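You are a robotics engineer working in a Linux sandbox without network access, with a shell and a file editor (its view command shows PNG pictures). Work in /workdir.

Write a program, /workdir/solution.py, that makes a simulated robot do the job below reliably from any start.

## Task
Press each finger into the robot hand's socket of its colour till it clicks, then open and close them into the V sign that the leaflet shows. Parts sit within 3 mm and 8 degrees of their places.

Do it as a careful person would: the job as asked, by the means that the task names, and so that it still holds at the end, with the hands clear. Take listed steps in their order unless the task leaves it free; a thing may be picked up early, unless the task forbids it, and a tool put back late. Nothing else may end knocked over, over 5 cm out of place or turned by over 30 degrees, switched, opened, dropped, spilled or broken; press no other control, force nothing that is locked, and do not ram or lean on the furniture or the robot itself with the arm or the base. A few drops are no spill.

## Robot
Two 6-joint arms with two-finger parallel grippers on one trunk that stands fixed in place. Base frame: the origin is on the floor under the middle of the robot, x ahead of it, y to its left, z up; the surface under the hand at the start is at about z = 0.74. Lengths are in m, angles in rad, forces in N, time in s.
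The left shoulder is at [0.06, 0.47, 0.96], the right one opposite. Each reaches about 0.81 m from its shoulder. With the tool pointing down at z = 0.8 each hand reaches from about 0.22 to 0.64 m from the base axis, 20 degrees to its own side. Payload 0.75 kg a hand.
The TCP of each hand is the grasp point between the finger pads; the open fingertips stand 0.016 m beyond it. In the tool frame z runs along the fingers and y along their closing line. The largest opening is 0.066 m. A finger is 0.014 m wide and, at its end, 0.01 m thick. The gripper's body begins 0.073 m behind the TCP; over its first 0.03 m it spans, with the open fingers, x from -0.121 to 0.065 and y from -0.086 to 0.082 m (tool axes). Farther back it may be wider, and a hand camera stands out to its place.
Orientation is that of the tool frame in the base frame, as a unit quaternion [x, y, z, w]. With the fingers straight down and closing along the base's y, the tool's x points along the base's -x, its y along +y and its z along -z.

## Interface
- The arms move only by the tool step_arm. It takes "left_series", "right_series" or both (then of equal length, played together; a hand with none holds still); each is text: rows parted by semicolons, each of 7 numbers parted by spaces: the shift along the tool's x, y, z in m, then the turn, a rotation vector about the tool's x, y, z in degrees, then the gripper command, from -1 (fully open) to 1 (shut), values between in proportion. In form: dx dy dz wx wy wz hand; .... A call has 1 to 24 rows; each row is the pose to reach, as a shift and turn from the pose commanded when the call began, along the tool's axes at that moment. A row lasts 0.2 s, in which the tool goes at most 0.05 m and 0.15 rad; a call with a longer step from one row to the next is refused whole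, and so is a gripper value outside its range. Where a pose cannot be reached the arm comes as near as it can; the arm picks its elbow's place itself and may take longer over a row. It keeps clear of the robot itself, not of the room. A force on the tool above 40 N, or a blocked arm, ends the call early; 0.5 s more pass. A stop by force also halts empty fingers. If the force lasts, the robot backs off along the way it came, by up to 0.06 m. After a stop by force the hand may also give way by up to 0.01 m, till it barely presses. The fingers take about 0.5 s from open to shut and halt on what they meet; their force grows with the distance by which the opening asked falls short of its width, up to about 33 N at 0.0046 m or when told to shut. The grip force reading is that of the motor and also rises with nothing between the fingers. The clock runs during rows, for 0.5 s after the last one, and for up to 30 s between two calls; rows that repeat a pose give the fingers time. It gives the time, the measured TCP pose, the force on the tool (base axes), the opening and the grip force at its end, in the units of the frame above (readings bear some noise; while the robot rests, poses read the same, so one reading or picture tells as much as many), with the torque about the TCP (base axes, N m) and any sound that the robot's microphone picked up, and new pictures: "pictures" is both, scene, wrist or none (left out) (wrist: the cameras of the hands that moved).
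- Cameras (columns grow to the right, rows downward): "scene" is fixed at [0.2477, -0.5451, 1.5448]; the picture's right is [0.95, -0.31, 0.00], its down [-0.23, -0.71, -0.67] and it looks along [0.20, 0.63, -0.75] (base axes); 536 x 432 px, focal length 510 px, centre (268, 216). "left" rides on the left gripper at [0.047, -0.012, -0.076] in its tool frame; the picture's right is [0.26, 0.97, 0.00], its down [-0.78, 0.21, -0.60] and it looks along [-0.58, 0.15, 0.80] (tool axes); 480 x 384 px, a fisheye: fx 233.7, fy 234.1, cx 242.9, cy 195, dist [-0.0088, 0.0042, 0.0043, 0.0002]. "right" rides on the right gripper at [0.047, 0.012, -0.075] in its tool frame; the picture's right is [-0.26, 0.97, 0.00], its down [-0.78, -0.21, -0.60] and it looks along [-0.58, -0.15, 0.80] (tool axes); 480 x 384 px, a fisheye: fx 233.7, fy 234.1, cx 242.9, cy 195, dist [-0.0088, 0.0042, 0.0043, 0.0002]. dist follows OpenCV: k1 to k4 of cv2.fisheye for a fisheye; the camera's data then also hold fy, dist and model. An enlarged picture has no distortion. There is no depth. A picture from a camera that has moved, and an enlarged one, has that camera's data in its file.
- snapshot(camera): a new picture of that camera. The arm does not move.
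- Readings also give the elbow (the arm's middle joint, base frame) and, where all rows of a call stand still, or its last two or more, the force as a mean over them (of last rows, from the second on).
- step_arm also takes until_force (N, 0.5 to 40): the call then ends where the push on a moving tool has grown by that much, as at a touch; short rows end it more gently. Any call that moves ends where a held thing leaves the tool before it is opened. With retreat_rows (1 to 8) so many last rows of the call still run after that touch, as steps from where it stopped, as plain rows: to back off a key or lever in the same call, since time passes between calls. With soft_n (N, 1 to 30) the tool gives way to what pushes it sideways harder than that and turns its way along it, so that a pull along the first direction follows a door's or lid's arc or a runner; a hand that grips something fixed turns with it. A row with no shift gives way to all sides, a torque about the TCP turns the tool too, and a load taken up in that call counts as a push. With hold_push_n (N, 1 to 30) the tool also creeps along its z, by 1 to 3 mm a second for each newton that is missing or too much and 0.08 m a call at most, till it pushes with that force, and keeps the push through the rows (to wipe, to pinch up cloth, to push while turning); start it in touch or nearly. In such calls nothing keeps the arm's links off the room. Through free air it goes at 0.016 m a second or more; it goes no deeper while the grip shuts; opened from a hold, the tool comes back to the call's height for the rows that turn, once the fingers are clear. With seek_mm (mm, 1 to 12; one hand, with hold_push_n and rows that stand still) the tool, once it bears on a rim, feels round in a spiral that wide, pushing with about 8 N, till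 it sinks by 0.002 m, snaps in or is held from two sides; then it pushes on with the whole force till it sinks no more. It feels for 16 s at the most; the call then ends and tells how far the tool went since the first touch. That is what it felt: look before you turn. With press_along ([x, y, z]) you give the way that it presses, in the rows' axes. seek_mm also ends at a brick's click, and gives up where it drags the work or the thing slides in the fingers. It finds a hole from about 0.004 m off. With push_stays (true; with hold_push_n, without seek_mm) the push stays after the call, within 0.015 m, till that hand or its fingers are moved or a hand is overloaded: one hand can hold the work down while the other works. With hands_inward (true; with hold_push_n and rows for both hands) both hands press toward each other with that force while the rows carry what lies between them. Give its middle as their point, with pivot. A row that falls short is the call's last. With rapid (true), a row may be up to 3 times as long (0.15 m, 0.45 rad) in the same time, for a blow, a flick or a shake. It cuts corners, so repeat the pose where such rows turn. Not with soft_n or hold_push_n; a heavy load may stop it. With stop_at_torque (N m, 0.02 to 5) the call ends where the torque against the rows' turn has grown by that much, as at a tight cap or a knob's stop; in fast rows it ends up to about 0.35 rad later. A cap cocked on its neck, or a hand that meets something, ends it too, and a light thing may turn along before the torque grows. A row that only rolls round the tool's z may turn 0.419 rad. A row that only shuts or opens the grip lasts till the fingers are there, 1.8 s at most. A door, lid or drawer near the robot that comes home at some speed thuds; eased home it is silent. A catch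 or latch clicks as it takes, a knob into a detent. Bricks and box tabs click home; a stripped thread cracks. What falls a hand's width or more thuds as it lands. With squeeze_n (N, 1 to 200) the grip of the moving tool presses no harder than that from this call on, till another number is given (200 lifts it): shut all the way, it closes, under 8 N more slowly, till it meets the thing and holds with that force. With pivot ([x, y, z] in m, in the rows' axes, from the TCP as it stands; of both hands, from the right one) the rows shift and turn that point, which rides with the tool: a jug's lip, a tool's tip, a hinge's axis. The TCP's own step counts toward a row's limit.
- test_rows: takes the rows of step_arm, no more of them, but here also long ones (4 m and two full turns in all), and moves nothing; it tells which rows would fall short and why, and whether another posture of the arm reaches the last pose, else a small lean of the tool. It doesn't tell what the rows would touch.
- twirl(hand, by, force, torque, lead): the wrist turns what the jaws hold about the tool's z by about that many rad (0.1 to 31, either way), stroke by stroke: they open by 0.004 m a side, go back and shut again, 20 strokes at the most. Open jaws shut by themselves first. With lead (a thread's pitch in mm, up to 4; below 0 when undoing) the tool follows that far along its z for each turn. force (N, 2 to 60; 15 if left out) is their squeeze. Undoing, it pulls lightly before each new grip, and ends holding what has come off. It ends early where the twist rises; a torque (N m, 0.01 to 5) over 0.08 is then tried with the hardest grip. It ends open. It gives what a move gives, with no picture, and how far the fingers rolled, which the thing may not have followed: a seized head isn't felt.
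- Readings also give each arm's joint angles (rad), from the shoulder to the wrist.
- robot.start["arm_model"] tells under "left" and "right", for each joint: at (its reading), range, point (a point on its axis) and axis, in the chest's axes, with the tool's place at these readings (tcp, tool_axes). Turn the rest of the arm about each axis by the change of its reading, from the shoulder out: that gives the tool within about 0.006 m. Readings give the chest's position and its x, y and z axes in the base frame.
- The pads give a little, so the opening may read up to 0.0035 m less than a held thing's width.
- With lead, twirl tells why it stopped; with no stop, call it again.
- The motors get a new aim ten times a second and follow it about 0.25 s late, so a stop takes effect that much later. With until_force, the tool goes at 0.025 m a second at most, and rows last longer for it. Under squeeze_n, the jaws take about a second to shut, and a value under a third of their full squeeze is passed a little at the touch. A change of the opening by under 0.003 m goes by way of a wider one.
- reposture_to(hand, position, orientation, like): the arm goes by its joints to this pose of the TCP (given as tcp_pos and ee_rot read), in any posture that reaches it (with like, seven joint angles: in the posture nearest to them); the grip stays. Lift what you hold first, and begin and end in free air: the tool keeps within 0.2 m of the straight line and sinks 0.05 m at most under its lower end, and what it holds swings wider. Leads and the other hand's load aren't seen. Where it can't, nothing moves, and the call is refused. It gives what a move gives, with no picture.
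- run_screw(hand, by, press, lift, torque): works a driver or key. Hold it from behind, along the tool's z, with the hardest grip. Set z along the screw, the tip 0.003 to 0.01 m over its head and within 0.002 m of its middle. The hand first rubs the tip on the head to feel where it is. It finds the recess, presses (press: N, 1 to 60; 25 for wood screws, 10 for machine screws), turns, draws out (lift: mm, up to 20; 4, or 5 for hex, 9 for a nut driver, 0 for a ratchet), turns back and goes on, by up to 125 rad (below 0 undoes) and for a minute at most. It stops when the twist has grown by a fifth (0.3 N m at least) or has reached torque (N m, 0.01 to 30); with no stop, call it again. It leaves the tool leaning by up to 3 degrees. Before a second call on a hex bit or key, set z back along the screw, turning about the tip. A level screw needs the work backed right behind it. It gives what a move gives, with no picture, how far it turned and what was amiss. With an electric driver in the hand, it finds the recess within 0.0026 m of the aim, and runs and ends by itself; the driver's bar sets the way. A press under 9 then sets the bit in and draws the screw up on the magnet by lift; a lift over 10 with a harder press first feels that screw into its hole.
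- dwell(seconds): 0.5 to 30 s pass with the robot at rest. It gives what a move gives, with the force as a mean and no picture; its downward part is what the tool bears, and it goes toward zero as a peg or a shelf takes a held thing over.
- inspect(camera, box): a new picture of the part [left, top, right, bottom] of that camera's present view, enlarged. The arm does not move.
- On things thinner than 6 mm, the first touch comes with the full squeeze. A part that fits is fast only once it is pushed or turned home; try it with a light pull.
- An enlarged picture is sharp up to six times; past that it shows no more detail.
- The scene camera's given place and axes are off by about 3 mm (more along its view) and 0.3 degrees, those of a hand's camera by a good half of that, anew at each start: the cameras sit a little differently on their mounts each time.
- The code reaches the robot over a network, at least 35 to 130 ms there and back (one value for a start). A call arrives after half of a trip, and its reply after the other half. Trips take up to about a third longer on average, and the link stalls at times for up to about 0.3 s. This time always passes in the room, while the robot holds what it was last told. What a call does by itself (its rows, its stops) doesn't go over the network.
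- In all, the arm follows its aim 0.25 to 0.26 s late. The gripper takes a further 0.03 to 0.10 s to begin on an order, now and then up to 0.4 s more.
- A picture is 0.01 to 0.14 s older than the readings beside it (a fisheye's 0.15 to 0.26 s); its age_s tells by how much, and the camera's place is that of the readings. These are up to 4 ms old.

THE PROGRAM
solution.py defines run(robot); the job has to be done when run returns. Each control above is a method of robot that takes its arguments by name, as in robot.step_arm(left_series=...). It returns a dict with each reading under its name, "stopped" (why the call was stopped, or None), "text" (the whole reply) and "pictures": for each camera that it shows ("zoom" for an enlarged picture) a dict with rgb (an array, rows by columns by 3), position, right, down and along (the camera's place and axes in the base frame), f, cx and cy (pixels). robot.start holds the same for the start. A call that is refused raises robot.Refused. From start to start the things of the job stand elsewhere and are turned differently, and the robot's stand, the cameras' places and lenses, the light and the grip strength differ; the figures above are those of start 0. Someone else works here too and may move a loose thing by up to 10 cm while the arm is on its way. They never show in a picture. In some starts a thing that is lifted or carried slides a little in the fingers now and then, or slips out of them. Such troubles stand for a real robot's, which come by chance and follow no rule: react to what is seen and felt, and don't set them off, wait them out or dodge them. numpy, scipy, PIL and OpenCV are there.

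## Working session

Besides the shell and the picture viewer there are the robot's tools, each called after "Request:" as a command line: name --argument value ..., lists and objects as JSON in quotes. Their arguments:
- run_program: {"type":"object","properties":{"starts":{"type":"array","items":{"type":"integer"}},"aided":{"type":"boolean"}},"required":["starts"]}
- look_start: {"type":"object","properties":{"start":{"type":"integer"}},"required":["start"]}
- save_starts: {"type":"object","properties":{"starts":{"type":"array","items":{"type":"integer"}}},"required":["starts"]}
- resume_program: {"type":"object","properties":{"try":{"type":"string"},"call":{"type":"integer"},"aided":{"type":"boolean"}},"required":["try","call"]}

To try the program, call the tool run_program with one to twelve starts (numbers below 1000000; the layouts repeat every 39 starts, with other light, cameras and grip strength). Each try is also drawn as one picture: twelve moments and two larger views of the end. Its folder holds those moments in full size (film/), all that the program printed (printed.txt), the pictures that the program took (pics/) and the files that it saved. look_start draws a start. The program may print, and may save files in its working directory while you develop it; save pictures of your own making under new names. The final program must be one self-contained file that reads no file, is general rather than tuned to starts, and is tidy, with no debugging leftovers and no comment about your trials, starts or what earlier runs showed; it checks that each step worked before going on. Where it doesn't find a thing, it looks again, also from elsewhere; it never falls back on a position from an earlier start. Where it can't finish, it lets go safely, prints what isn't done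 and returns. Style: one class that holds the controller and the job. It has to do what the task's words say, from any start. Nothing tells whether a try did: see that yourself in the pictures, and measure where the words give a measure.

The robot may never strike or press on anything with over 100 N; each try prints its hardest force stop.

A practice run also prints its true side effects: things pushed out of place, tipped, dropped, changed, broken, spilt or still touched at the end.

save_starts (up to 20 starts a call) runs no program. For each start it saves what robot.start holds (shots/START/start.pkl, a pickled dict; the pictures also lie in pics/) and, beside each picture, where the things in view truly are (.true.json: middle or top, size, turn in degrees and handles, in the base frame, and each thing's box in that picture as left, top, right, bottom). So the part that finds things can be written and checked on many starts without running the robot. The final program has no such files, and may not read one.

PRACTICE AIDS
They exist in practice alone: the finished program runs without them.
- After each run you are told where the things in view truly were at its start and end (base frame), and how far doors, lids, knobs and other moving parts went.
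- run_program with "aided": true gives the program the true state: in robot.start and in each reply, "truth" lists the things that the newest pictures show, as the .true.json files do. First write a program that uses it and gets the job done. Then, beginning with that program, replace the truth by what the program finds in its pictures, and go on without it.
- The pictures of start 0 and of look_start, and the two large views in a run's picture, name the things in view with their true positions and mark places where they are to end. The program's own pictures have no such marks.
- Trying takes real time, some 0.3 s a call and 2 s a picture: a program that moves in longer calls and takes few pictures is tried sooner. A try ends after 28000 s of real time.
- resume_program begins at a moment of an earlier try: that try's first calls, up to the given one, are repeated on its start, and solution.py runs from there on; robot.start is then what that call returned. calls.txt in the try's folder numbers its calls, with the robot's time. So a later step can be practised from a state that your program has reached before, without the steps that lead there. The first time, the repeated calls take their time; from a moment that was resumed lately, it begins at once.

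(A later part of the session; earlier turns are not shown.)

```bash
cd /workdir; ls -la . src dev tmp | head -100; wc -l src/*.py dev/*.py
```

```text
.:
total 48
drwxr-xr-x 10 agent agent 4096 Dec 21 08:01 .
drwxr-xr-x 22 root  root  4096 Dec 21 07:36 ..
drwxr-xr-x  2 agent agent 4096 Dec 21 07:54 __pycache__
drwxr-xr-x  3 agent agent 4096 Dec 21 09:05 dev
-rw-r--r--  1 agent agent  629 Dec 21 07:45 mont.py
drwxr-xr-x  2 agent agent 4096 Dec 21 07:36 pics
drwxr-xr-x 17 agent agent 4096 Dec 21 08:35 runs
drwxr-xr-x 42 agent agent 4096 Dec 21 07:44 shots
-rw-r--r--  1 agent agent 1007 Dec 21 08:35 solution.py
drwxr-xr-x  2 agent agent 4096 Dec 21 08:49 src
drwxr-xr-x  3 agent agent 4096 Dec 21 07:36 start0
drwxr-xr-x  2 agent agent 4096 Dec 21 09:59 tmp

dev:
total 68
drwxr-xr-x  3 agent agent 4096 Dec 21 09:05 .
drwxr-xr-x 10 agent agent 4096 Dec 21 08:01 ..
drwxr-xr-x  2 agent agent 4096 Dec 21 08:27 __pycache__
-rw-r--r--  1 agent agent 2524 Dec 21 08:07 ba.py
-rw-r--r--  1 agent agent 2594 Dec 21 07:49 base.py
-rw-r--r--  1 agent agent 5900 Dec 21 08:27 ctl.py
-rw-r--r--  1 agent agent 1714 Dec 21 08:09 fit_fing.py
-rw-r--r--  1 agent agent 1878 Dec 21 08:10 fit_fing2.py
-rw-r--r--  1 agent agent 1227 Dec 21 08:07 fit_hand.py
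-rw-r--r--  1 agent agent  691 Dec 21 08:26 layouts.py
-rw-r--r--  1 agent agent  912 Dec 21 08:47 lib.py
-rw-r--r--  1 agent agent 1341 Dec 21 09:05 off.py
-rw-r--r--  1 agent agent  739 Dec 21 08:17 plot.py
-rw-r--r--  1 agent agent 4669 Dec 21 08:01 pm.py
-rw-r--r--  1 agent agent 3327 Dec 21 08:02 tools.py

src:
total 68
drwxr-xr-x  2 agent agent  4096 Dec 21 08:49 .
drwxr-xr-x 10 agent agent  4096 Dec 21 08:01 ..
-rw-r--r--  1 agent agent  1387 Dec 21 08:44 a_geometry.py
-rw-r--r--  1 agent agent  3230 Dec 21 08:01 b_shapes.py
-rw-r--r--  1 agent agent  4181 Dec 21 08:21 c_models.py
-rw-r--r--  1 agent agent 10806 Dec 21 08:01 d_vision.py
-rw-r--r--  1 agent agent  2933 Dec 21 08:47 e_arm.py
-rw-r--r--  1 agent agent  3722 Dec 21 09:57 f_room.py
-rw-r--r--  1 agent agent  6089 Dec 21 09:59 g_grips.py
-rw-r--r--  1 agent agent  1313 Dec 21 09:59 m_job.py
-rw-r--r--  1 agent agent  9053 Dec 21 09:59 p_plan.py

tmp:
total 900196
drwxr-xr-x  2 agent agent      4096 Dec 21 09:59 .
drwxr-xr-x 10 agent agent      4096 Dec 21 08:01 ..
-rw-r--r--  1 agent agent       786 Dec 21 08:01 f1.py
-rw-r--r--  1 agent agent      2973 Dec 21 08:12 fingfit.pkl
-rw-r--r--  1 agent agent       746 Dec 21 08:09 fx.pkl
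-rw-r--r--  1 agent agent 902024622 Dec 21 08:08 handfit.pkl
-rw-r--r--  1 agent agent   2172292 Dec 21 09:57 m.png
-rw-r--r--  1 agent agent      1730 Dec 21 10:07 o1.txt
-rw-r--r--  1 agent agent      1730 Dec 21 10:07 o2.txt
-rw-r--r--  1 agent agent       747 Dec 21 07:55 r1.py
-rw-r--r--  1 agent agent       958 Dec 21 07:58 r2.py
-rw-r--r--  1 agent agent   1980020 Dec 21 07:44 sc0.png
-rw-r--r--  1 agent agent   1941001 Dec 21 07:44 sc12.png
-rw-r--r--  1 agent agent   1902959 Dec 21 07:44 sc18.png
-rw-r--r--  1 agent agent   1912259 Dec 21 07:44 sc24.png
-rw-r--r--  1 agent agent   1931332 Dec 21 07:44 sc30.png
-rw-r--r--  1 agent agent   1314766 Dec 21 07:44 sc36.png
-rw-r--r--  1 agent agent   1893646 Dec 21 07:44 sc6.png
-rw-r--r--  1 agent agent      1252 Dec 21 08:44 t1.py
-rw-r--r--  1 agent agent      1315 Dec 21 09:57 t10.py
-rw-r--r--  1 agent agent       795 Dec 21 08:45 t2.py
-rw-r--r--  1 agent agent       448 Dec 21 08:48 t3.py
-rw-r--r--  1 agent agent       862 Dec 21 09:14 t4.py
-rw-r--r--  1 agent agent      1507 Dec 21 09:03 t5.py
-rw-r--r--  1 agent agent       557 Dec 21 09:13 t6.py
-rw-r--r--  1 agent agent       670 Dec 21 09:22 t7.py
-rw-r--r--  1 agent agent      1232 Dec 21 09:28 t8.py
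-rw-r--r--  1 agent agent      1279 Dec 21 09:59 t9.py
-rw-r--r--  1 agent agent       951 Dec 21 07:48 top.py
-rw-r--r--  1 agent agent   2340360 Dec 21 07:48 top0.png
-rw-r--r--  1 agent agent   2282094 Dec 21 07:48 top1.png
   68 src/a_geometry.py
   68 src/b_shapes.py
   73 src/c_models.py
  193 src/d_vision.py
   49 src/e_arm.py
   76 src/f_room.py
  117 src/g_grips.py
   36 src/m_job.py
  150 src/p_plan.py
   41 dev/ba.py
   50 dev/base.py
  103 dev/ctl.py
   40 dev/fit_fing.py
   30 dev/fit_fing2.py
   20 dev/fit_hand.py
   16 dev/layouts.py
   14 dev/lib.py
   23 dev/off.py
    9 dev/plot.py
   59 dev/pm.py
   52 dev/tools.py
 1287 total
```

```bash
cd /workdir; cat src/a_geometry.py src/b_shapes.py src/c_models.py src/d_vision.py
```

```text
import functools
import itertools
from types import SimpleNamespace

import cv2
import numpy as np
from scipy.spatial import ConvexHull
from scipy.spatial.transform import Rotation

MM = 0.001
DEG = np.pi / 180
X, Y, Z = np.eye(3)


# ---------------------------------------------------------------- poses

def pose(turn=(0, 0, 0), at=(0, 0, 0)):
    """4 x 4 pose from a rotation vector and a position."""
    T = np.eye(4)
    T[:3, :3] = cv2.Rodrigues(np.asarray(turn, float))[0]
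    T[:3, 3] = at
    return T


def shift(x=0.0, y=0.0, z=0.0):
    T = np.eye(4)
    T[:3, 3] = x, y, z
    return T


def spin(axis, degrees):
    return pose(axis * degrees * DEG)


def inv(T):
    U = np.eye(4)
    U[:3, :3] = T[:3, :3].T
    U[:3, 3] = -U[:3, :3] @ T[:3, 3]
    return U


def carry(T, points):
    return np.asarray(points) @ T[:3, :3].T + T[:3, 3]


def turn_of(T):
    return Rotation.from_matrix(T[:3, :3]).as_rotvec()


def unit(v):
    return v / np.maximum(np.linalg.norm(v, axis=-1, keepdims=True), 1e-12)


def between(A, B, t):
    """The pose a share t of the way from A to B."""
    D = inv(A) @ B
    return A @ pose(turn_of(D) * t, D[:3, 3] * t)


def apart(A, B):
    """Distance and angle between two poses."""
    D = inv(A) @ B
    return np.linalg.norm(D[:3, 3]), np.linalg.norm(turn_of(D))


def heading(T):
    return np.degrees(np.arctan2(T[1, 0], T[0, 0]))


# ---------------------------------------------------------------- shapes (drawn in mm)

WHITE, BLACK, SHADE, RED, ORANGE, YELLOW, GREEN, BLUE, UNKNOWN = range(9)


def outline(half_x, half_y, radius=0.0, steps=4):
    """Corner points of a rounded rectangle, counter-clockwise."""
    points = []
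    for k, (sx, sy) in enumerate([(1, 1), (-1, 1), (-1, -1), (1, -1)]):
        for a in np.radians(90 * k + np.linspace(0, 90, steps + 1 if radius else 1)):
            points.append([sx * (half_x - radius) + radius * np.cos(a), sy * (half_y - radius) + radius * np.sin(a)])
    return np.array(points)


def circle(radius, steps=24):
    a = np.arange(steps) * 2 * np.pi / steps
    return radius * np.c_[np.cos(a), np.sin(a)]


def stack(*layers, at=(0, 0)):
    """Points of (outline, height) layers."""
    return np.vstack([np.c_[points + at, np.full(len(points), z)] for points, z in layers])


def prism(points, z0, z1, at=(0, 0)):
    return stack((points, z0), (points, z1), at=at)


def edge_samples(a, b, normals, tones, spacing):
    """Rows of point, direction, the two faces' normals, inner and outer tone and share of the length."""
    length = np.linalg.norm(b - a)
    n = max(1, round(length / spacing))
    return [np.r_[a + (b - a) * (i + 0.5) / n, (b - a) / length, *normals, *tones, length / n] for i in range(n)]


def solid(points, tone, sharp=False, spacing=1.5):
    """A convex solid. Its silhouette counts as an edge, and so do its creases if it is sharp."""
    points = np.asarray(points, float) * MM
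    hull = ConvexHull(points)
    rows = []
    for i, near in enumerate(hull.neighbors):
        for k, j in enumerate(near):
            if j > i and hull.equations[i, :3] @ hull.equations[j, :3] < 0.9999:
                a, b = points[np.delete(hull.simplices[i], k)]
                rows += edge_samples(a, b, hull.equations[[i, j], :3], (tone, UNKNOWN), spacing * MM)
    middle = (points.min(0) + points.max(0)) / 2
    return SimpleNamespace(planes=np.unique(hull.equations.round(7), axis=0), middle=middle, tone=tone, sharp=sharp,
                           radius=np.linalg.norm(points - middle, axis=1).max(), edges=np.array(rows), marks=[])


def mark(host, points, normal, inside, outside, spacing=1.5, slope=0.0):
    """Draws a closed line (counter-clockwise about normal) on a solid; slope leans its face inward."""
    points = np.asarray(points, float) * MM
    for a, b in zip(points, np.roll(points, -1, 0)):
        outward = unit(np.cross(b - a, normal))
        host.marks += edge_samples(a, b, (unit(normal - slope * outward), outward), (inside, outside), spacing * MM)


def body(*solids):
    """A rigid group of solids with all their edge samples in one table."""
    rows = [np.c_[table, np.full((len(table), 3), (i, kind, s.sharp))]
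            for i, s in enumerate(solids) for kind, table in enumerate((s.edges, s.marks)) if len(table)]
    t = np.vstack(rows)
    return SimpleNamespace(solids=solids, point=t[:, :3], direction=t[:, 3:6], n1=t[:, 6:9], n2=t[:, 9:12],
                           inside=t[:, 12].astype(int), outside=t[:, 13].astype(int), length=t[:, 14],
                           owner=t[:, 15].astype(int), drawn=t[:, 16] > 0, sharp=t[:, 17] > 0)



# ---------------------------------------------------------------- the parts
# The hand's frame sits on the middle of its top face, with the palm toward -y. A finger's frame sits under its
# collar and is turned like the hand once it is in its socket. The holder's frame sits on the thumb's slot.

def finger_shape(tone, slot, socket, hinge, lengths):
    """A finger: a base with peg and collar, then one segment for each length, each on a hinge about its x."""
    hinge = shift(z=18 * MM) @ hinge
    section, arc = outline(8.8, 8.3, 4.7), np.radians(np.arange(0, 181, 20))
    cheek = np.vstack([8.2 * np.c_[np.cos(arc), np.sin(arc)], [[-8.2, -10], [8.2, -10]]])

    def cheeks(T):
        return [solid(carry(T, prism(cheek, 4.8 * s, 9.2 * s)[:, [2, 0, 1]] * MM) / MM, WHITE, True) for s in (1, -1)]

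    def shaft(end):
        return [solid(prism(circle(7, 16), -4.6, 4.6)[:, [2, 0, 1]], WHITE), solid(prism(outline(4.6, 6), 0, 11), WHITE),
                solid(prism(section, 11, end), WHITE)]

    peg = prism(np.array([[3.4, -4.5], [5.8, 4.5], [-5.8, 4.5], [-3.4, -4.5]]), -14, 0)
    bodies = [body(solid(prism(outline(9.15, 8.9), 0, 8.7), tone), solid(peg, tone), *cheeks(hinge))]
    bodies += [body(*shaft(length - 10), *cheeks(shift(z=length * MM))) for length in lengths[:-1]]
    end = lengths[-1]
    dome = [(section * scale, end - drop) for scale, drop in ((1, 17), (1, 9.9), (0.94, 5.8), (0.78, 2.3), (0.54, 0))]
    bodies.append(body(*shaft(end - 17), solid(stack(*dome), tone)))
    return SimpleNamespace(tone=tone, slot=shift(slot * MM), socket=shift(*np.array(socket) * MM), hinge=hinge,
                           lengths=np.array(lengths) * MM, bodies=bodies)


FINGERS = {"blue": finger_shape(BLUE, -92, (-36, 0, 0), spin(Y, -8), (34.3, 35)),
           "red": finger_shape(RED, -46, (36, 0, 0), spin(Y, 12), (39.1, 43.2)),
           "orange": finger_shape(ORANGE, 0, (64, -24, -62), spin(Z, -90), (59.2,)),
           "green": finger_shape(GREEN, 46, (-12, 0, 0), spin(Y, -7), (40.2, 42.1)),
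           "yellow": finger_shape(YELLOW, 92, (12, 0, 0), spin(Y, -7), (45.1, 44.5))}


def segments(name, T, bends):
    """Poses of a finger's base and segments, for its hinges' angles in degrees."""
    shape = FINGERS[name]
    poses, joint = [T], T @ shape.hinge
    for length, bend in zip(shape.lengths, bends):
        poses.append(joint @ spin(X, bend))
        joint = poses[-1] @ shift(z=length)
    return poses


def hand_shape():
    bar = solid(prism(outline(50, 13, 4), -16, 0), WHITE, True, 2)
    block = solid(prism(outline(13, 13, 4), -78, -62, at=(64, -24)), WHITE, True, 2)
    rim = np.array([[4.6, -6], [7.7, 6], [-7.7, 6], [-4.6, -6]])
    hole = np.array([[3.7, -4.8], [6.2, 4.8], [-6.2, 4.8], [-3.7, -4.8]])
    for name, finger in FINGERS.items():
        host, (x, y, z) = block if name == "orange" else bar, finger.socket[:3, 3] / MM
        mark(host, stack((rim, z), at=(x, y)), Z, WHITE, WHITE)
        mark(host, stack((hole, z - 1.0), at=(x, y)), Z, SHADE, WHITE, slope=1.0)
        mark(host, prism(circle(5.2, 16), y - 13.3, 0, at=(x, z - 7.7))[:16, [0, 2, 1]], -Y, finger.tone, WHITE)
    palm = stack(*[(outline(half, 13, 3, 2), z) for half, z in ((50, -16), (49, -48), (24, -86))])
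    strut = prism(np.array([[20, -13], [44, 8], [76, -14], [76, -35], [54, -36]]), -85, -78)
    column = stack((circle(28, 32), -98), (circle(30, 32), -100), (circle(33.5, 32), -135))
    plate = stack((outline(76, 68, 12), -156), (outline(76, 68, 12), -148), (outline(68, 59, 1, 2), -140))
    return body(bar, block, *[solid(points, tone, spacing=4) for points, tone in (
        (palm, WHITE), (prism(outline(20.6, 16.8, 3, 2), -98, -86), WHITE), (strut, WHITE), (column, BLACK),
        (prism(circle(36, 32), -140, -135), BLACK), (plate, WHITE))])


HAND = hand_shape()
HOLDER = body(solid(prism(outline(114.6, 24.6), -36, 0, at=(0, 8)), BLACK, spacing=3))
JAW = body(solid([[s * x, y, z] for s in (1, -1) for x, y, z in (
    (6, 0, 16), (6, 3, 16), (27, 5, -42), (27, 27, -42), (27, 5, -75), (27, 27, -75))], BLACK))


def jaws(T, opening):
    return [(JAW, T @ spin(Z, turn) @ shift(y=opening / 2)) for turn in (0, 180)]

# ---------------------------------------------------------------- matching shapes to pictures

GREY = np.ones(3) / 3
TINTS = {RED: (1, -0.5, -0.5), ORANGE: (1, -0.15, -0.85), YELLOW: (0.55, 0.45, -1), GREEN: (-0.65, 1, -0.35),
         BLUE: (-0.8, -0.2, 1)}
CHANNELS = np.array([TINTS.get(tone, GREY) for tone in range(9)], np.float32)


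def camera_pose(picture):
    u, _, vt = np.linalg.svd(np.column_stack([picture["right"], picture["down"], picture["along"]]))
    T = shift(*picture["position"])
    T[:3, :3] = u @ vt
    return T


def project(picture, points):
    """Pixel positions of points given in the camera's frame."""
    flat, depth = points[..., :2], points[..., 2:]
    if picture.get("model") == "fisheye":
        angle = np.arctan2(np.linalg.norm(flat, axis=-1, keepdims=True), depth)
        ideal = unit(flat) * angle * np.polyval([*picture["dist"][::-1], 1], angle ** 2)
    else:
        ideal = flat / np.maximum(depth, 1e-4)
    return ideal * [picture["f"], picture.get("fy", picture["f"])] + [picture["cx"] - 0.5, picture["cy"] - 0.5]


def first_hit(scene, rays, skip=None, grow=None):
    """Range and tone of the first solid that each unit ray from the camera meets. scene: (body, pose) pairs."""
    reach, tone = np.full(len(rays), np.inf), np.full(len(rays), UNKNOWN)
    for b, (thing, T) in enumerate(scene):
        eye, local = inv(T)[:3, 3], rays @ T[:3, :3]
        margin = grow[b] if grow else 0.0
        for i, s in enumerate(thing.solids):
            to = s.middle - eye
            near = to @ to - (local @ to) ** 2 < (s.radius + 2 * margin) ** 2
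            if skip is not None:
                near &= (skip[0] != b) | (skip[1] != i)
            near = np.flatnonzero(near)
            rate = local[near] @ s.planes[:, :3].T
            t = (margin - s.planes[:, :3] @ eye - s.planes[:, 3]) / np.where(np.abs(rate) < 1e-9, 1e-9, rate)
            enter = np.where(rate < 0, t, -np.inf).max(1, initial=-np.inf)
            leave = np.where(rate >= 0, t, np.inf).min(1, initial=np.inf)
            hit = (enter < leave) & (leave > 0) & (enter < reach[near])
            reach[near[hit]], tone[near[hit]] = enter[hit], s.tone
    return reach, tone


def visible_edges(picture, scene, blockers=(), most=900):
    """Samples of the scene's edges that the picture should show, each with the contrast to expect across it."""
    rows = []
    for b, (thing, T) in enumerate(scene):
        view = unit(inv(T)[:3, 3] - thing.point)
        f1, f2 = (thing.n1 * view).sum(1), (thing.n2 * view).sum(1)
        rim = (f1 * f2 < 0) & ~thing.drawn
        crease = thing.sharp & ~thing.drawn & (np.minimum(f1, f2) > 0.15) & ((thing.n1 * thing.n2).sum(1) < 0.8)
        i = np.flatnonzero(rim | crease | thing.drawn & (f1 > 0.2))
        outward = np.where(thing.drawn[i, None], thing.n2[i], thing.n1[i] + thing.n2[i])
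        rows.append(np.c_[thing.point[i], carry(T, thing.point[i]), thing.direction[i] @ T[:3, :3].T,
                          outward @ T[:3, :3].T, thing.length[i], np.full(len(i), b), thing.owner[i], thing.inside[i],
                          thing.outside[i], rim[i], crease[i]])
    t = np.vstack(rows)
    pixel = project(picture, t[:, 3:6])
    height, width = picture["rgb"].shape[:2]
    keep = np.flatnonzero((t[:, 5] > 0.01) & (pixel > 3).all(1) & (pixel < [width - 4, height - 4]).all(1))
    keep = keep[::max(1, len(keep) // (2 * most))]
    t, pixel = t[keep], pixel[keep]
    point, link, owner = t[:, 3:6], t[:, 13].astype(int), t[:, 14].astype(int)
    inside, outside, rim, crease = t[:, 15].astype(int), t[:, 16].astype(int), t[:, 17] > 0, t[:, 18] > 0
    ray, distance = unit(point), np.linalg.norm(point, axis=1)
    across = unit(np.cross(ray, t[:, 6:9]))
    across *= np.where((across * t[:, 9:12]).sum(1) < 0, -1, 1)[:, None]
    step = np.maximum(0.4 * MM, distance / picture["f"])[:, None]
    beyond, tone = first_hit(scene, unit(point + step * across), (link, owner))
    within, _ = first_hit(scene, unit(point - step * across), (link, owner))
    seen = within > distance - 1.0 * MM
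    outside = np.where(rim, tone, np.where(crease, inside, outside))
    seen &= ~(rim & (outside == inside) & ((beyond < distance + 3 * MM) | (inside != WHITE)))
    if blockers:
        screen, _ = first_hit(blockers, ray, grow=[1.0 * MM] * len(blockers))
        seen &= screen > distance - 1.5 * MM
        outside = np.where(rim & (screen < beyond), BLACK, outside)
        seen &= (inside != BLACK) | ~np.isfinite(screen)
    tangent = project(picture, point + 0.1 * MM * t[:, 6:9]) - pixel
    normal = unit(tangent[:, ::-1] * [1, -1])
    normal *= np.where((normal * (project(picture, point + 0.1 * MM * across) - pixel)).sum(1) < 0, -1, 1)[:, None]

    tinted_in, tinted_out = np.isin(inside, list(TINTS)), np.isin(outside, list(TINTS))
    channel = np.where(tinted_in, inside, np.where(tinted_out, outside, WHITE))
    rise = np.select([tinted_in, tinted_out, inside == outside, np.isin(inside, (BLACK, SHADE)), outside == BLACK],
                     [-1, 1, 0, 1, -1], 0)
    trust = np.select([tinted_in | tinted_out, rise != 0, outside == UNKNOWN], [2.0, 1.0, 0.6], 0.4)
    weight = trust * t[:, 12] * np.linalg.norm(tangent, axis=1) / (0.1 * MM)
    i = np.flatnonzero(seen & (weight > 0))
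    return SimpleNamespace(local=t[i, :3], link=link[i], pixel=pixel[i], normal=normal[i], channel=channel[i],
                           rise=rise[i], weight=weight[i])


def gradients(picture, blur):
    """Gradient of each tone's channel; a clear step gives about 1 or more."""
    cache = picture.setdefault("gradients", {})
    if blur not in cache:
        rgb = cv2.GaussianBlur(picture["rgb"].astype(np.float32), (0, 0), blur)
        level = 0.5 * cv2.dilate(rgb.max(2), np.ones((7, 7))) + 0.25 * np.percentile(rgb, 95) + 5
        gain = (16 * np.hypot(blur, 0.8) / level)[..., None]
        cache[blur] = [cv2.Sobel(rgb, cv2.CV_32F, dx, 1 - dx, scale=1 / 8) @ CHANNELS.T * gain for dx in (1, 0)]
    return cache[blur]


def contrast(picture, edges, offsets, blur):
    """Contrast of the expected kind at each edge sample moved by its offsets (samples x offsets x 2)."""
    at = edges.pixel[:, None] + offsets
    height, width = picture["rgb"].shape[:2]
    u, v = np.clip(at[..., 0], 0, width - 1.001), np.clip(at[..., 1], 0, height - 1.001)
    i, j, channel = v.astype(int), u.astype(int), edges.channel[:, None]
    a, b = v - i, u - j
    gx, gy = [(g[i, j, channel] * (1 - b) + g[i, j + 1, channel] * b) * (1 - a)
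              + (g[i + 1, j, channel] * (1 - b) + g[i + 1, j + 1, channel] * b) * a for g in gradients(picture, blur)]
    nx, ny, rise = edges.normal[:, :1], edges.normal[:, 1:], edges.rise[:, None]
    over, askew = gx * nx + gy * ny, np.abs(gx * ny - gy * nx)
    value = np.where(rise == 0, np.abs(over), over * rise) - 0.7 * askew
    return np.maximum(value, 0) * (u == at[..., 0]) * (v == at[..., 1])


def best_slide(picture, edges, span, stride=2):
    """The slide in pixels, up to span, that lays the edges best on the picture, and its score (0 to 1)."""
    if len(edges.weight) < 10:
        return np.zeros(2), 0.0
    some = SimpleNamespace(**{k: v[::max(1, len(v) // 300)] for k, v in vars(edges).items()})
    steps = np.arange(-(span // stride), span // stride + 1) * stride
    slides = np.array(list(itertools.product(steps, steps)), float)
    value = contrast(picture, some, slides[None], 0.75 * stride)
    score = some.weight @ (value / (value + 0.6)) / some.weight.sum()
    best = np.argmax(score * (1 - 0.06 * np.linalg.norm(slides, axis=1) / max(span, 1)))
    return slides[best], score[best]


def nearest_edges(picture, edges, span):
    """How far along its normal each sample finds its edge, and how sure that is."""
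    steps = np.linspace(-span, span, 2 * int(min(2 * span, 14)) + 1)
    value = contrast(picture, edges, steps[None, :, None] * edges.normal[:, None], 0.7 if span < 6 else 1.5)
    left, mid, right = value[:, :-2], value[:, 1:-1], value[:, 2:]
    strength = mid / (mid + 0.6) * (mid > left) * (mid >= right)
    i, k = np.arange(len(mid)), np.argmax(strength * np.exp(-0.8 * (steps[1:-1] / span) ** 2), 1)
    fine = 0.5 * (right - left)[i, k] / np.maximum((2 * mid - left - right)[i, k], 1e-6)
    return steps[k + 1] + np.clip(fine, -0.5, 0.5) * (steps[1] - steps[0]), strength[i, k]


def fit(views, spread, span=0, start=None):
    """Fits parameters so that the shapes' edges lie on those of the pictures.

    views: (picture, build, blockers), where build(parameters) gives (body, pose in the camera's frame) pairs.
    spread: how far each parameter may be from 0. span: how far in pixels the first view is searched.
    Gives the parameters, their standard errors and the share of the edges that were found.
    """
    spread = np.asarray(spread, float)
    x = np.zeros(len(spread)) if start is None else np.array(start, float)
    stages = [9, 9, 6, 6, 4, 3, 2.5, 2.5]
    share, found, error = 0.0, 0.0, spread
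    edges = [None] * len(views)
    for stage, reach in enumerate(([0] if span else []) + stages):
        rows = []
        for v, (picture, build, blockers) in enumerate(views[:1] if reach == 0 else views):
            def pixels(parameters):
                poses = np.array([T for _, T in build(parameters)])[e.link]
                return project(picture, np.einsum("nij,nj->ni", poses[:, :3, :3], e.local) + poses[:, :3, 3])

            if edges[v] is None or stage in (1, 3, 6):
                edges[v] = visible_edges(picture, build(x), blockers)
            e = edges[v]
            if len(e.weight) < 10:
                continue
            e.pixel = pixels(x)
            J = np.stack([((pixels(x + d) - e.pixel) * e.normal).sum(1) for d in np.diag(spread * 1e-3)], 1) * 1e3
            if reach == 0:
                gap, strength = e.normal @ best_slide(picture, e, span, 2 if span < 40 else 3)[0], 0.05
            else:
                gap, strength = nearest_edges(picture, e, reach)
            rows.append(np.c_[J, gap, e.weight * strength / 25, e.weight, strength + 0 * gap])
        if not rows:
            return SimpleNamespace(x=x, error=spread, share=0.0, found=0.0)
        t = np.vstack(rows)
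        J, gap, weight = t[:, :-4], t[:, -4], t[:, -3]
        move = np.zeros(len(x))
        for _ in range(4):
            w = weight / (1 + ((gap - J @ move) / (0.3 * (reach or 1000))) ** 2) ** 2
            H = J.T * w @ J + np.eye(len(x))
            move = np.linalg.solve(H, J.T @ (w * gap) - x / spread)
        x = x + move * spread
        found = t[:, -2] @ ((np.abs(gap - J @ move) < 1.2) & (t[:, -1] > 0.25))
        share, error = found / t[:, -2].sum(), spread * np.sqrt(np.diag(np.linalg.inv(H)))
    return SimpleNamespace(x=x, error=error, share=share, found=found)
```

```bash
cd /workdir; cat src/e_arm.py src/f_room.py src/g_grips.py
```

```text
# ---------------------------------------------------------------- arm kinematics

def arm_geometry(model, chest):
    """Link lengths, joint senses and ranges of a waist-shoulder-elbow arm with a three-axis wrist."""
    real = [0, 1, 3, 4, 5, 6]
    shoulder, elbow, wrist = np.array(model["point"])[[1, 3, 5]]
    sense = np.sign(model["axis"][0][2])
    upper = np.linalg.norm(elbow - shoulder)
    return SimpleNamespace(real=real, shoulder=shoulder + chest, upper=upper, fore=np.linalg.norm(wrist - elbow),
                           tool=np.linalg.norm(model["tcp"] - wrist), sense=np.array([sense, 1, 1, sense, 1, sense]),
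                           crook=np.arccos((elbow - shoulder)[2] / upper) - model["at"][1],
                           limits=np.array(model["range"])[real])


def links(arm, joints):
    """Poses of shoulder, elbow, wrist (before its roll) and tool."""
    q = joints * arm.sense
    shoulder = pose(Z * q[0], arm.shoulder) @ pose(Y * (q[1] + arm.crook))
    elbow = shoulder @ pose(Y * (q[2] - arm.crook), Z * arm.upper)
    wrist = elbow @ pose(Z * q[3], Z * arm.fore) @ pose(Y * q[4])
    return shoulder, elbow, wrist, wrist @ pose(Z * q[5], Z * arm.tool)


def posture(arm, T):
    """Joint angles, elbow up and wrist bent forward, that put the tool at T (one pose or an array of them)."""
    wrist = T[..., :3, 3] - arm.tool * T[..., :3, 2] - arm.shoulder
    span = np.linalg.norm(wrist, axis=-1)
    bend = np.arccos(np.clip((span ** 2 - arm.upper ** 2 - arm.fore ** 2) / (2 * arm.upper * arm.fore), -1, 1))
    lean = np.arccos(wrist[..., 2] / span) - np.arctan2(arm.fore * np.sin(bend), arm.upper + arm.fore * np.cos(bend))
    waist = np.arctan2(wrist[..., 1], wrist[..., 0])
    cw, sw, cp, sp = np.cos(waist), np.sin(waist), np.cos(lean + bend), np.sin(lean + bend)
    forearm = np.array([[cw * cp, sw * cp, -sp], [-sw, cw, 0 * cw], [cw * sp, sw * sp, cp]])
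    R = np.einsum("ij...,...jk->ik...", forearm, T[..., :3, :3])
    return arm.sense * np.stack([waist, lean - arm.crook, bend + arm.crook, np.arctan2(R[1, 2], R[0, 2]),
                                 np.arccos(np.clip(R[2, 2], -1, 1)), np.arctan2(R[2, 1], -R[2, 0])], -1)


def strain(arm, joints, spare=0.12):
    """A cost that grows toward the joints' limits and the straight elbow and wrist, and is infinite close to them."""
    lowest = np.maximum(arm.limits[:, 0], [-np.inf, -np.inf, arm.crook + 0.2, -np.inf, 0.2, -np.inf])
    slack = np.minimum(joints - lowest, arm.limits[:, 1] - joints) - spare
    return np.where(slack.min(-1) > 0, 2 * np.exp(-np.abs(slack) / 0.2).sum(-1), np.inf)


def dead_band(arm, joints):
    """How far each joint's aim can lie below and above its angle before it moves; the shoulder's takes in the sag."""
    wrist = links(arm, joints)[2][:3, 3] - arm.shoulder
    return -0.001 * np.array([2, 7 + 72 * np.hypot(*wrist[:2]), 11, 1, 4, 1.5]), 0.001 * np.array([2, 0, 1, 1, 1.5, 1.5])


# ---------------------------------------------------------------- keeping clear
# A box is a 4 x 4 array: its pose above, and in the last row its half sizes and the gap to keep round it.

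def boxes(*spans, gap=0.0):
    """Boxes from spans (x0, x1, y0, y1, z0, z1) in mm."""
    spans = np.array(spans, float).reshape(-1, 3, 2) * MM
    out = np.tile(np.eye(4), (len(spans), 1, 1))
    out[:, :3, 3], out[:, 3, :3], out[:, 3, 3] = spans.mean(2), np.abs(np.diff(spans)[..., 0]) / 2, gap * MM
    return out


def moved(T, group, gap=0.0):
    out = group.copy()
    out[:, :3] = T[:3, :3] @ group[:, :3]
    out[:, :3, 3] += T[:3, 3]
    out[:, 3, 3] += gap * MM
    return out


def clearance(A, B, enough=0.04):
    """The least spare distance between two groups of boxes, by separating axes; at most enough."""
    reach = [np.linalg.norm(group[:, 3, :3], axis=1) + group[:, 3, 3] for group in (A, B)]
    offset = B[None, :, :3, 3] - A[:, None, :3, 3]
    i, j = np.nonzero((offset ** 2).sum(2) < (reach[0][:, None] + reach[1] + enough) ** 2)
    if not len(i):
        return enough
    a, b, back = A[i, 3, :3], B[j, 3, :3], A[i, :3, :3].transpose(0, 2, 1)
    R, t = back @ B[j, :3, :3], back @ offset[i, j, :, None]
    size, m, n = np.abs(R), [1, 2, 0], [2, 0, 1]
    faces_a = np.abs(t[..., 0]) - a - (size * b[:, None]).sum(2)
    faces_b = np.abs((t * R).sum(1)) - b - (size * a[..., None]).sum(1)
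    edges = (np.abs(t[:, n] * R[:, m] - t[:, m] * R[:, n]) - a[:, m, None] * size[:, n] - a[:, n, None] * size[:, m]
             - b[:, None, m] * size[:, :, n] - b[:, None, n] * size[:, :, m])
    edges = np.where(size < 0.999, edges / np.sqrt(np.maximum(1 - R ** 2, 1e-6)), -np.inf)
    gaps = np.c_[faces_a, faces_b, edges.reshape(-1, 9)].max(1) - A[i, 3, 3] - B[j, 3, 3]
    return min(gaps.min(), enough)


HAND_BOXES = boxes((-50, 50, -13, 13, -60, 0), (-42, 42, -17, 17, -98, -60), (51, 77, -37, -11, -78, -62),
                   (20, 76, -36, 8, -85, -78), (-34, 34, -34, 34, -140, -98), (-76, 76, -68, 68, -156, -140))
HOLDER_BOXES = boxes((-115, 115, -17, 33, -36, 0))
WRIST_BOXES = boxes((-21, 21, -86, 86, -98, -73), (-32, 32, -86, 86, -106, -96), (28, 65, -24, 24, -100, -73),
                    (-121, -68, -28, 28, -130, -76), (-70, 28, -24, 24, -130, -104), (-38, 38, -38, 38, -220, -130), gap=3)
JAW_BOXES = boxes(*[(-half, half, 0, thick, back, front) for front, back, half, thick in (
    (16, 11, 7.5, 10), (11, 5, 9.5, 10.5), (5, -2, 12, 12), (-2, -9, 14.5, 14), (-9, -17, 17.5, 16), (-17, -26, 20.5, 19.5),
    (-26, -38, 25, 24), (-38, -73, 28, 27))])


def jaw_boxes(opening):
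    return np.concatenate([moved(spin(Z, turn) @ shift(y=opening / 2), JAW_BOXES) for turn in (0, 180)])


@functools.cache
def gripper_boxes(opening):
    return np.concatenate([jaw_boxes(opening), WRIST_BOXES])


def arm_boxes(arm, joints, carried):
    """The arm's links, with boxes that ride on its tool."""
    shoulder, elbow, _, tool = links(arm, joints)
    return np.concatenate([moved(tool, carried), moved(shoulder, LINK_BOXES), moved(elbow, LINK_BOXES)])


LINK_BOXES = boxes((-38, 38, -38, 38, -20, 320), gap=10)


def finger_boxes(name, T, bends):
    """One group of boxes for the base and one for each segment."""
    shape = FINGERS[name]
    groups = [np.concatenate([boxes((-8, 8, -8.9, 8.9, 0, 8.7), (-5.8, 5.8, -4.5, 4.5, -14, 0)),
                              moved(shape.hinge, boxes((-9.2, 9.2, -8.2, 8.2, -9, 7)))])]
    groups += [boxes((-9.2, 9.2, -8.2, 8.2, 9, length / MM + 7)) for length in shape.lengths[:-1]]
    groups.append(boxes((-8.8, 8.8, -8.3, 8.3, 9, shape.lengths[-1] / MM - 3)))
    return [moved(S, group) for S, group in zip(segments(name, T, bends), groups)]


# ---------------------------------------------------------------- ways to hold and to push a finger

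SHUT, HELD, OPEN, WIDE = 0.0, 15 * MM, 29 * MM, 66 * MM
BITE = 8 * MM
DOWN = spin(Y, 180)


def backed(T, *distances):
    """Tool poses drawn back along the tool by these distances in mm."""
    return [T @ shift(z=-d * MM) for d in distances]


def grips(name, bends):
    """The tool poses, in a finger's frame, at which the jaws can close on it."""
    shape, parts = FINGERS[name], segments(name, np.eye(4), bends)
    last = len(shape.lengths)
    spots = [("knuckle", 0, shape.hinge, X, 0.0), ("collar", 0, shift(z=7 * MM), Y, 1.0)]
    for axis in (X, Y):
        spots.append(("end", last, parts[last] @ shift(z=shape.lengths[-1] - 9 * MM), axis, 0.6 + 0.2 * axis[1]))
        spots.append(("shaft", 1, parts[1] @ shift(z=21 * MM), axis, 0.6 + 0.2 * axis[1]))
    if last > 1:
        spots.append(("knuckle", 1, parts[1] @ shift(z=shape.lengths[0]), X, 0.3))
    else:
        spots.append(("top", 1, parts[1] @ shift(z=shape.lengths[0] - 6 * MM) @ spin(X, 5), X, 1.2))
    own, found = np.concatenate(finger_boxes(name, np.eye(4), bends)), []
    for (kind, part, spot, axis, cost), tilt in itertools.product(spots, range(0, 360, 10)):
        presses = part < 2 and np.hypot(*spot[:2, 3]) < 13 * MM and (part == 0 or bends[0] < 10)
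        for flip in (0, 180):
            T = spot @ spin(axis, tilt) @ spin(Z, flip + 90 * axis[0]) @ DOWN @ shift(z=-BITE)
            if clearance(moved(T, gripper_boxes(19.5 * MM)), own, MM) > 0.1 * MM and all(
                    clearance(moved(B, gripper_boxes(OPEN)), own, 3 * MM) > 2 * MM for B in backed(T, 15, 35)):
                found.append(SimpleNamespace(T=T, tilt=tilt, kind=kind, part=part, sideways=axis[0] > 0, presses=presses, cost=cost))
    return found


def squeeze_between(A, B):
    """A cost for how close two grippers come when one takes a finger over from the other; infinite if too close."""
    if A[:3, 2] @ B[:3, 2] > 0.75 or np.linalg.norm(A[:3, 3] - B[:3, 3]) < 20 * MM:
        return np.inf
    gap = 15 * MM
    for a, b in [(0, 0), (0, 25), (25, 0), (0, 60), (60, 0)]:
        gap = clearance(moved(*backed(A, a), gripper_boxes(OPEN)), moved(*backed(B, b), gripper_boxes(OPEN)), gap)
        if gap < 5 * MM:
            return np.inf
    return 12 * MM / gap - 0.8


def tool_turns(tilts, sides, rolls):
    """Tool orientations that lean from straight down by these angles, to so many sides and with so many rolls."""
    return np.array([spin(Z, side) @ spin(Y, tilt) @ spin(Z, roll - side) @ DOWN for tilt in tilts
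                     for side in range(0, 360, 360 // sides if tilt else 360) for roll in range(0, 360, 360 // rolls)])


MEETINGS = (np.array([shift(*at) for at in itertools.product(
    (0.33, 0.38, 0.43), (-0.12, -0.06, 0, 0.06, 0.12), (0.92, 0.98, 1.04, 1.1))])[:, None]
    @ tool_turns((0, 25, 50, 75), 12, 12)).reshape(-1, 4, 4)
PUSH_TURNS = tool_turns((0, 10, 20, 32, 45, 60, 75), 18, 18)


def pinches(name, bends, goal, part):
    """A family of strokes that hold the far end of a segment from its sides and take the hinges to the goal.

    at(angles) gives the tool's pose for each stroke in the hand's frame.
    """
    shape = FINGERS[name]
    along = shape.lengths[part - 1] - (9 * MM if part == len(shape.lengths) else 0)
    tilt, lean, flip, ahead, follow = np.array(list(itertools.product(
        range(-40, 91, 10), (0, -10, 10, -20, 20), (90, 270), (0, 4), (0, 0.15, 0.3, 0.45)))).T
    turns = np.array([spin(X, a) @ spin(Y, b) @ shift(y=-d * MM) @ spin(Z, c) @ DOWN @ shift(z=-BITE - MM)
                      for a, b, c, d in zip(tilt, lean, flip, ahead)])

    def at(angles):
        back = np.tile(np.eye(4), (len(turns), 1, 1))
        back[:, :3, :3] = Rotation.from_euler("x", follow * sum((angles - bends)[:part]) - sum(angles[:part]), True).as_matrix()
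        return segments(name, shape.socket, angles)[part] @ shift(z=along) @ back @ turns

    return SimpleNamespace(at=at, goal=goal, part=part, away=None, opening=np.full(len(turns), OPEN),
                           cost=(lean / 12) ** 2 + np.abs(tilt) / 200 + 0.5 * (0.45 - follow) + ahead / 8)


def pushes(name, bends, goal, part, short):
    """A family of strokes that push a segment, short mm from its far end, with the shut jaws or with one open jaw."""
    shape, sense = FINGERS[name], np.sign(sum((goal - bends)[:part]))
    tips = np.array([[[x, y, z] for y in ys for x, z in ((7, 16), (-7, 16), (10, 8), (-10, 8))]
                     for ys in ((-10, 10), (33, 43), (-43, -33))]) * MM

    def face(angles):
        return segments(name, shape.socket, angles)[part] @ shift(0, sense * 8.3 * MM, shape.lengths[part - 1] - short * MM)

    turns = PUSH_TURNS[PUSH_TURNS[:, :3, 2] @ face(goal)[:3, 1] * sense < 0.2]
    turn, tip, aside = [index.ravel() for index in np.meshgrid(np.arange(len(turns)), np.arange(3), (0, -5, 5))]
    turns, corners = turns[turn], np.einsum("nij,nkj->nki", turns[turn, :3, :3], tips[tip])

    def at(angles):
        surface, T = face(angles), turns.copy()
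        normal = sense * surface[:3, 1]
        height = corners @ normal
        lowest = height.min(1, keepdims=True)
        share = np.exp((lowest - height) / (1.5 * MM))
        touch = np.einsum("nk,nki->ni", share / share.sum(1, keepdims=True), corners)
        T[:, :3, 3] = (surface[:3, 3] + np.outer(aside * MM, surface[:3, 0]) - touch
                       + (touch @ normal - lowest[:, 0])[:, None] * normal)
        return T

    return SimpleNamespace(at=at, goal=goal, part=part, away=lambda angles: sense * face(angles)[:3, 1],
                           opening=np.where(tip, WIDE, SHUT),
                           cost=np.abs(aside) / 10 + np.arccos(-turns[:, 2, 2]) + 0.2 * (tip > 0) + short / 30)


def stand_off(family, angles):
    """The tool poses that lead away from a stroke's touch: just clear of the finger, then farther back."""
    T = family.at(angles)
    if family.away:
        T = shift(*8 * MM * family.away(angles)) @ T
    return backed(T, 0, 24)
```

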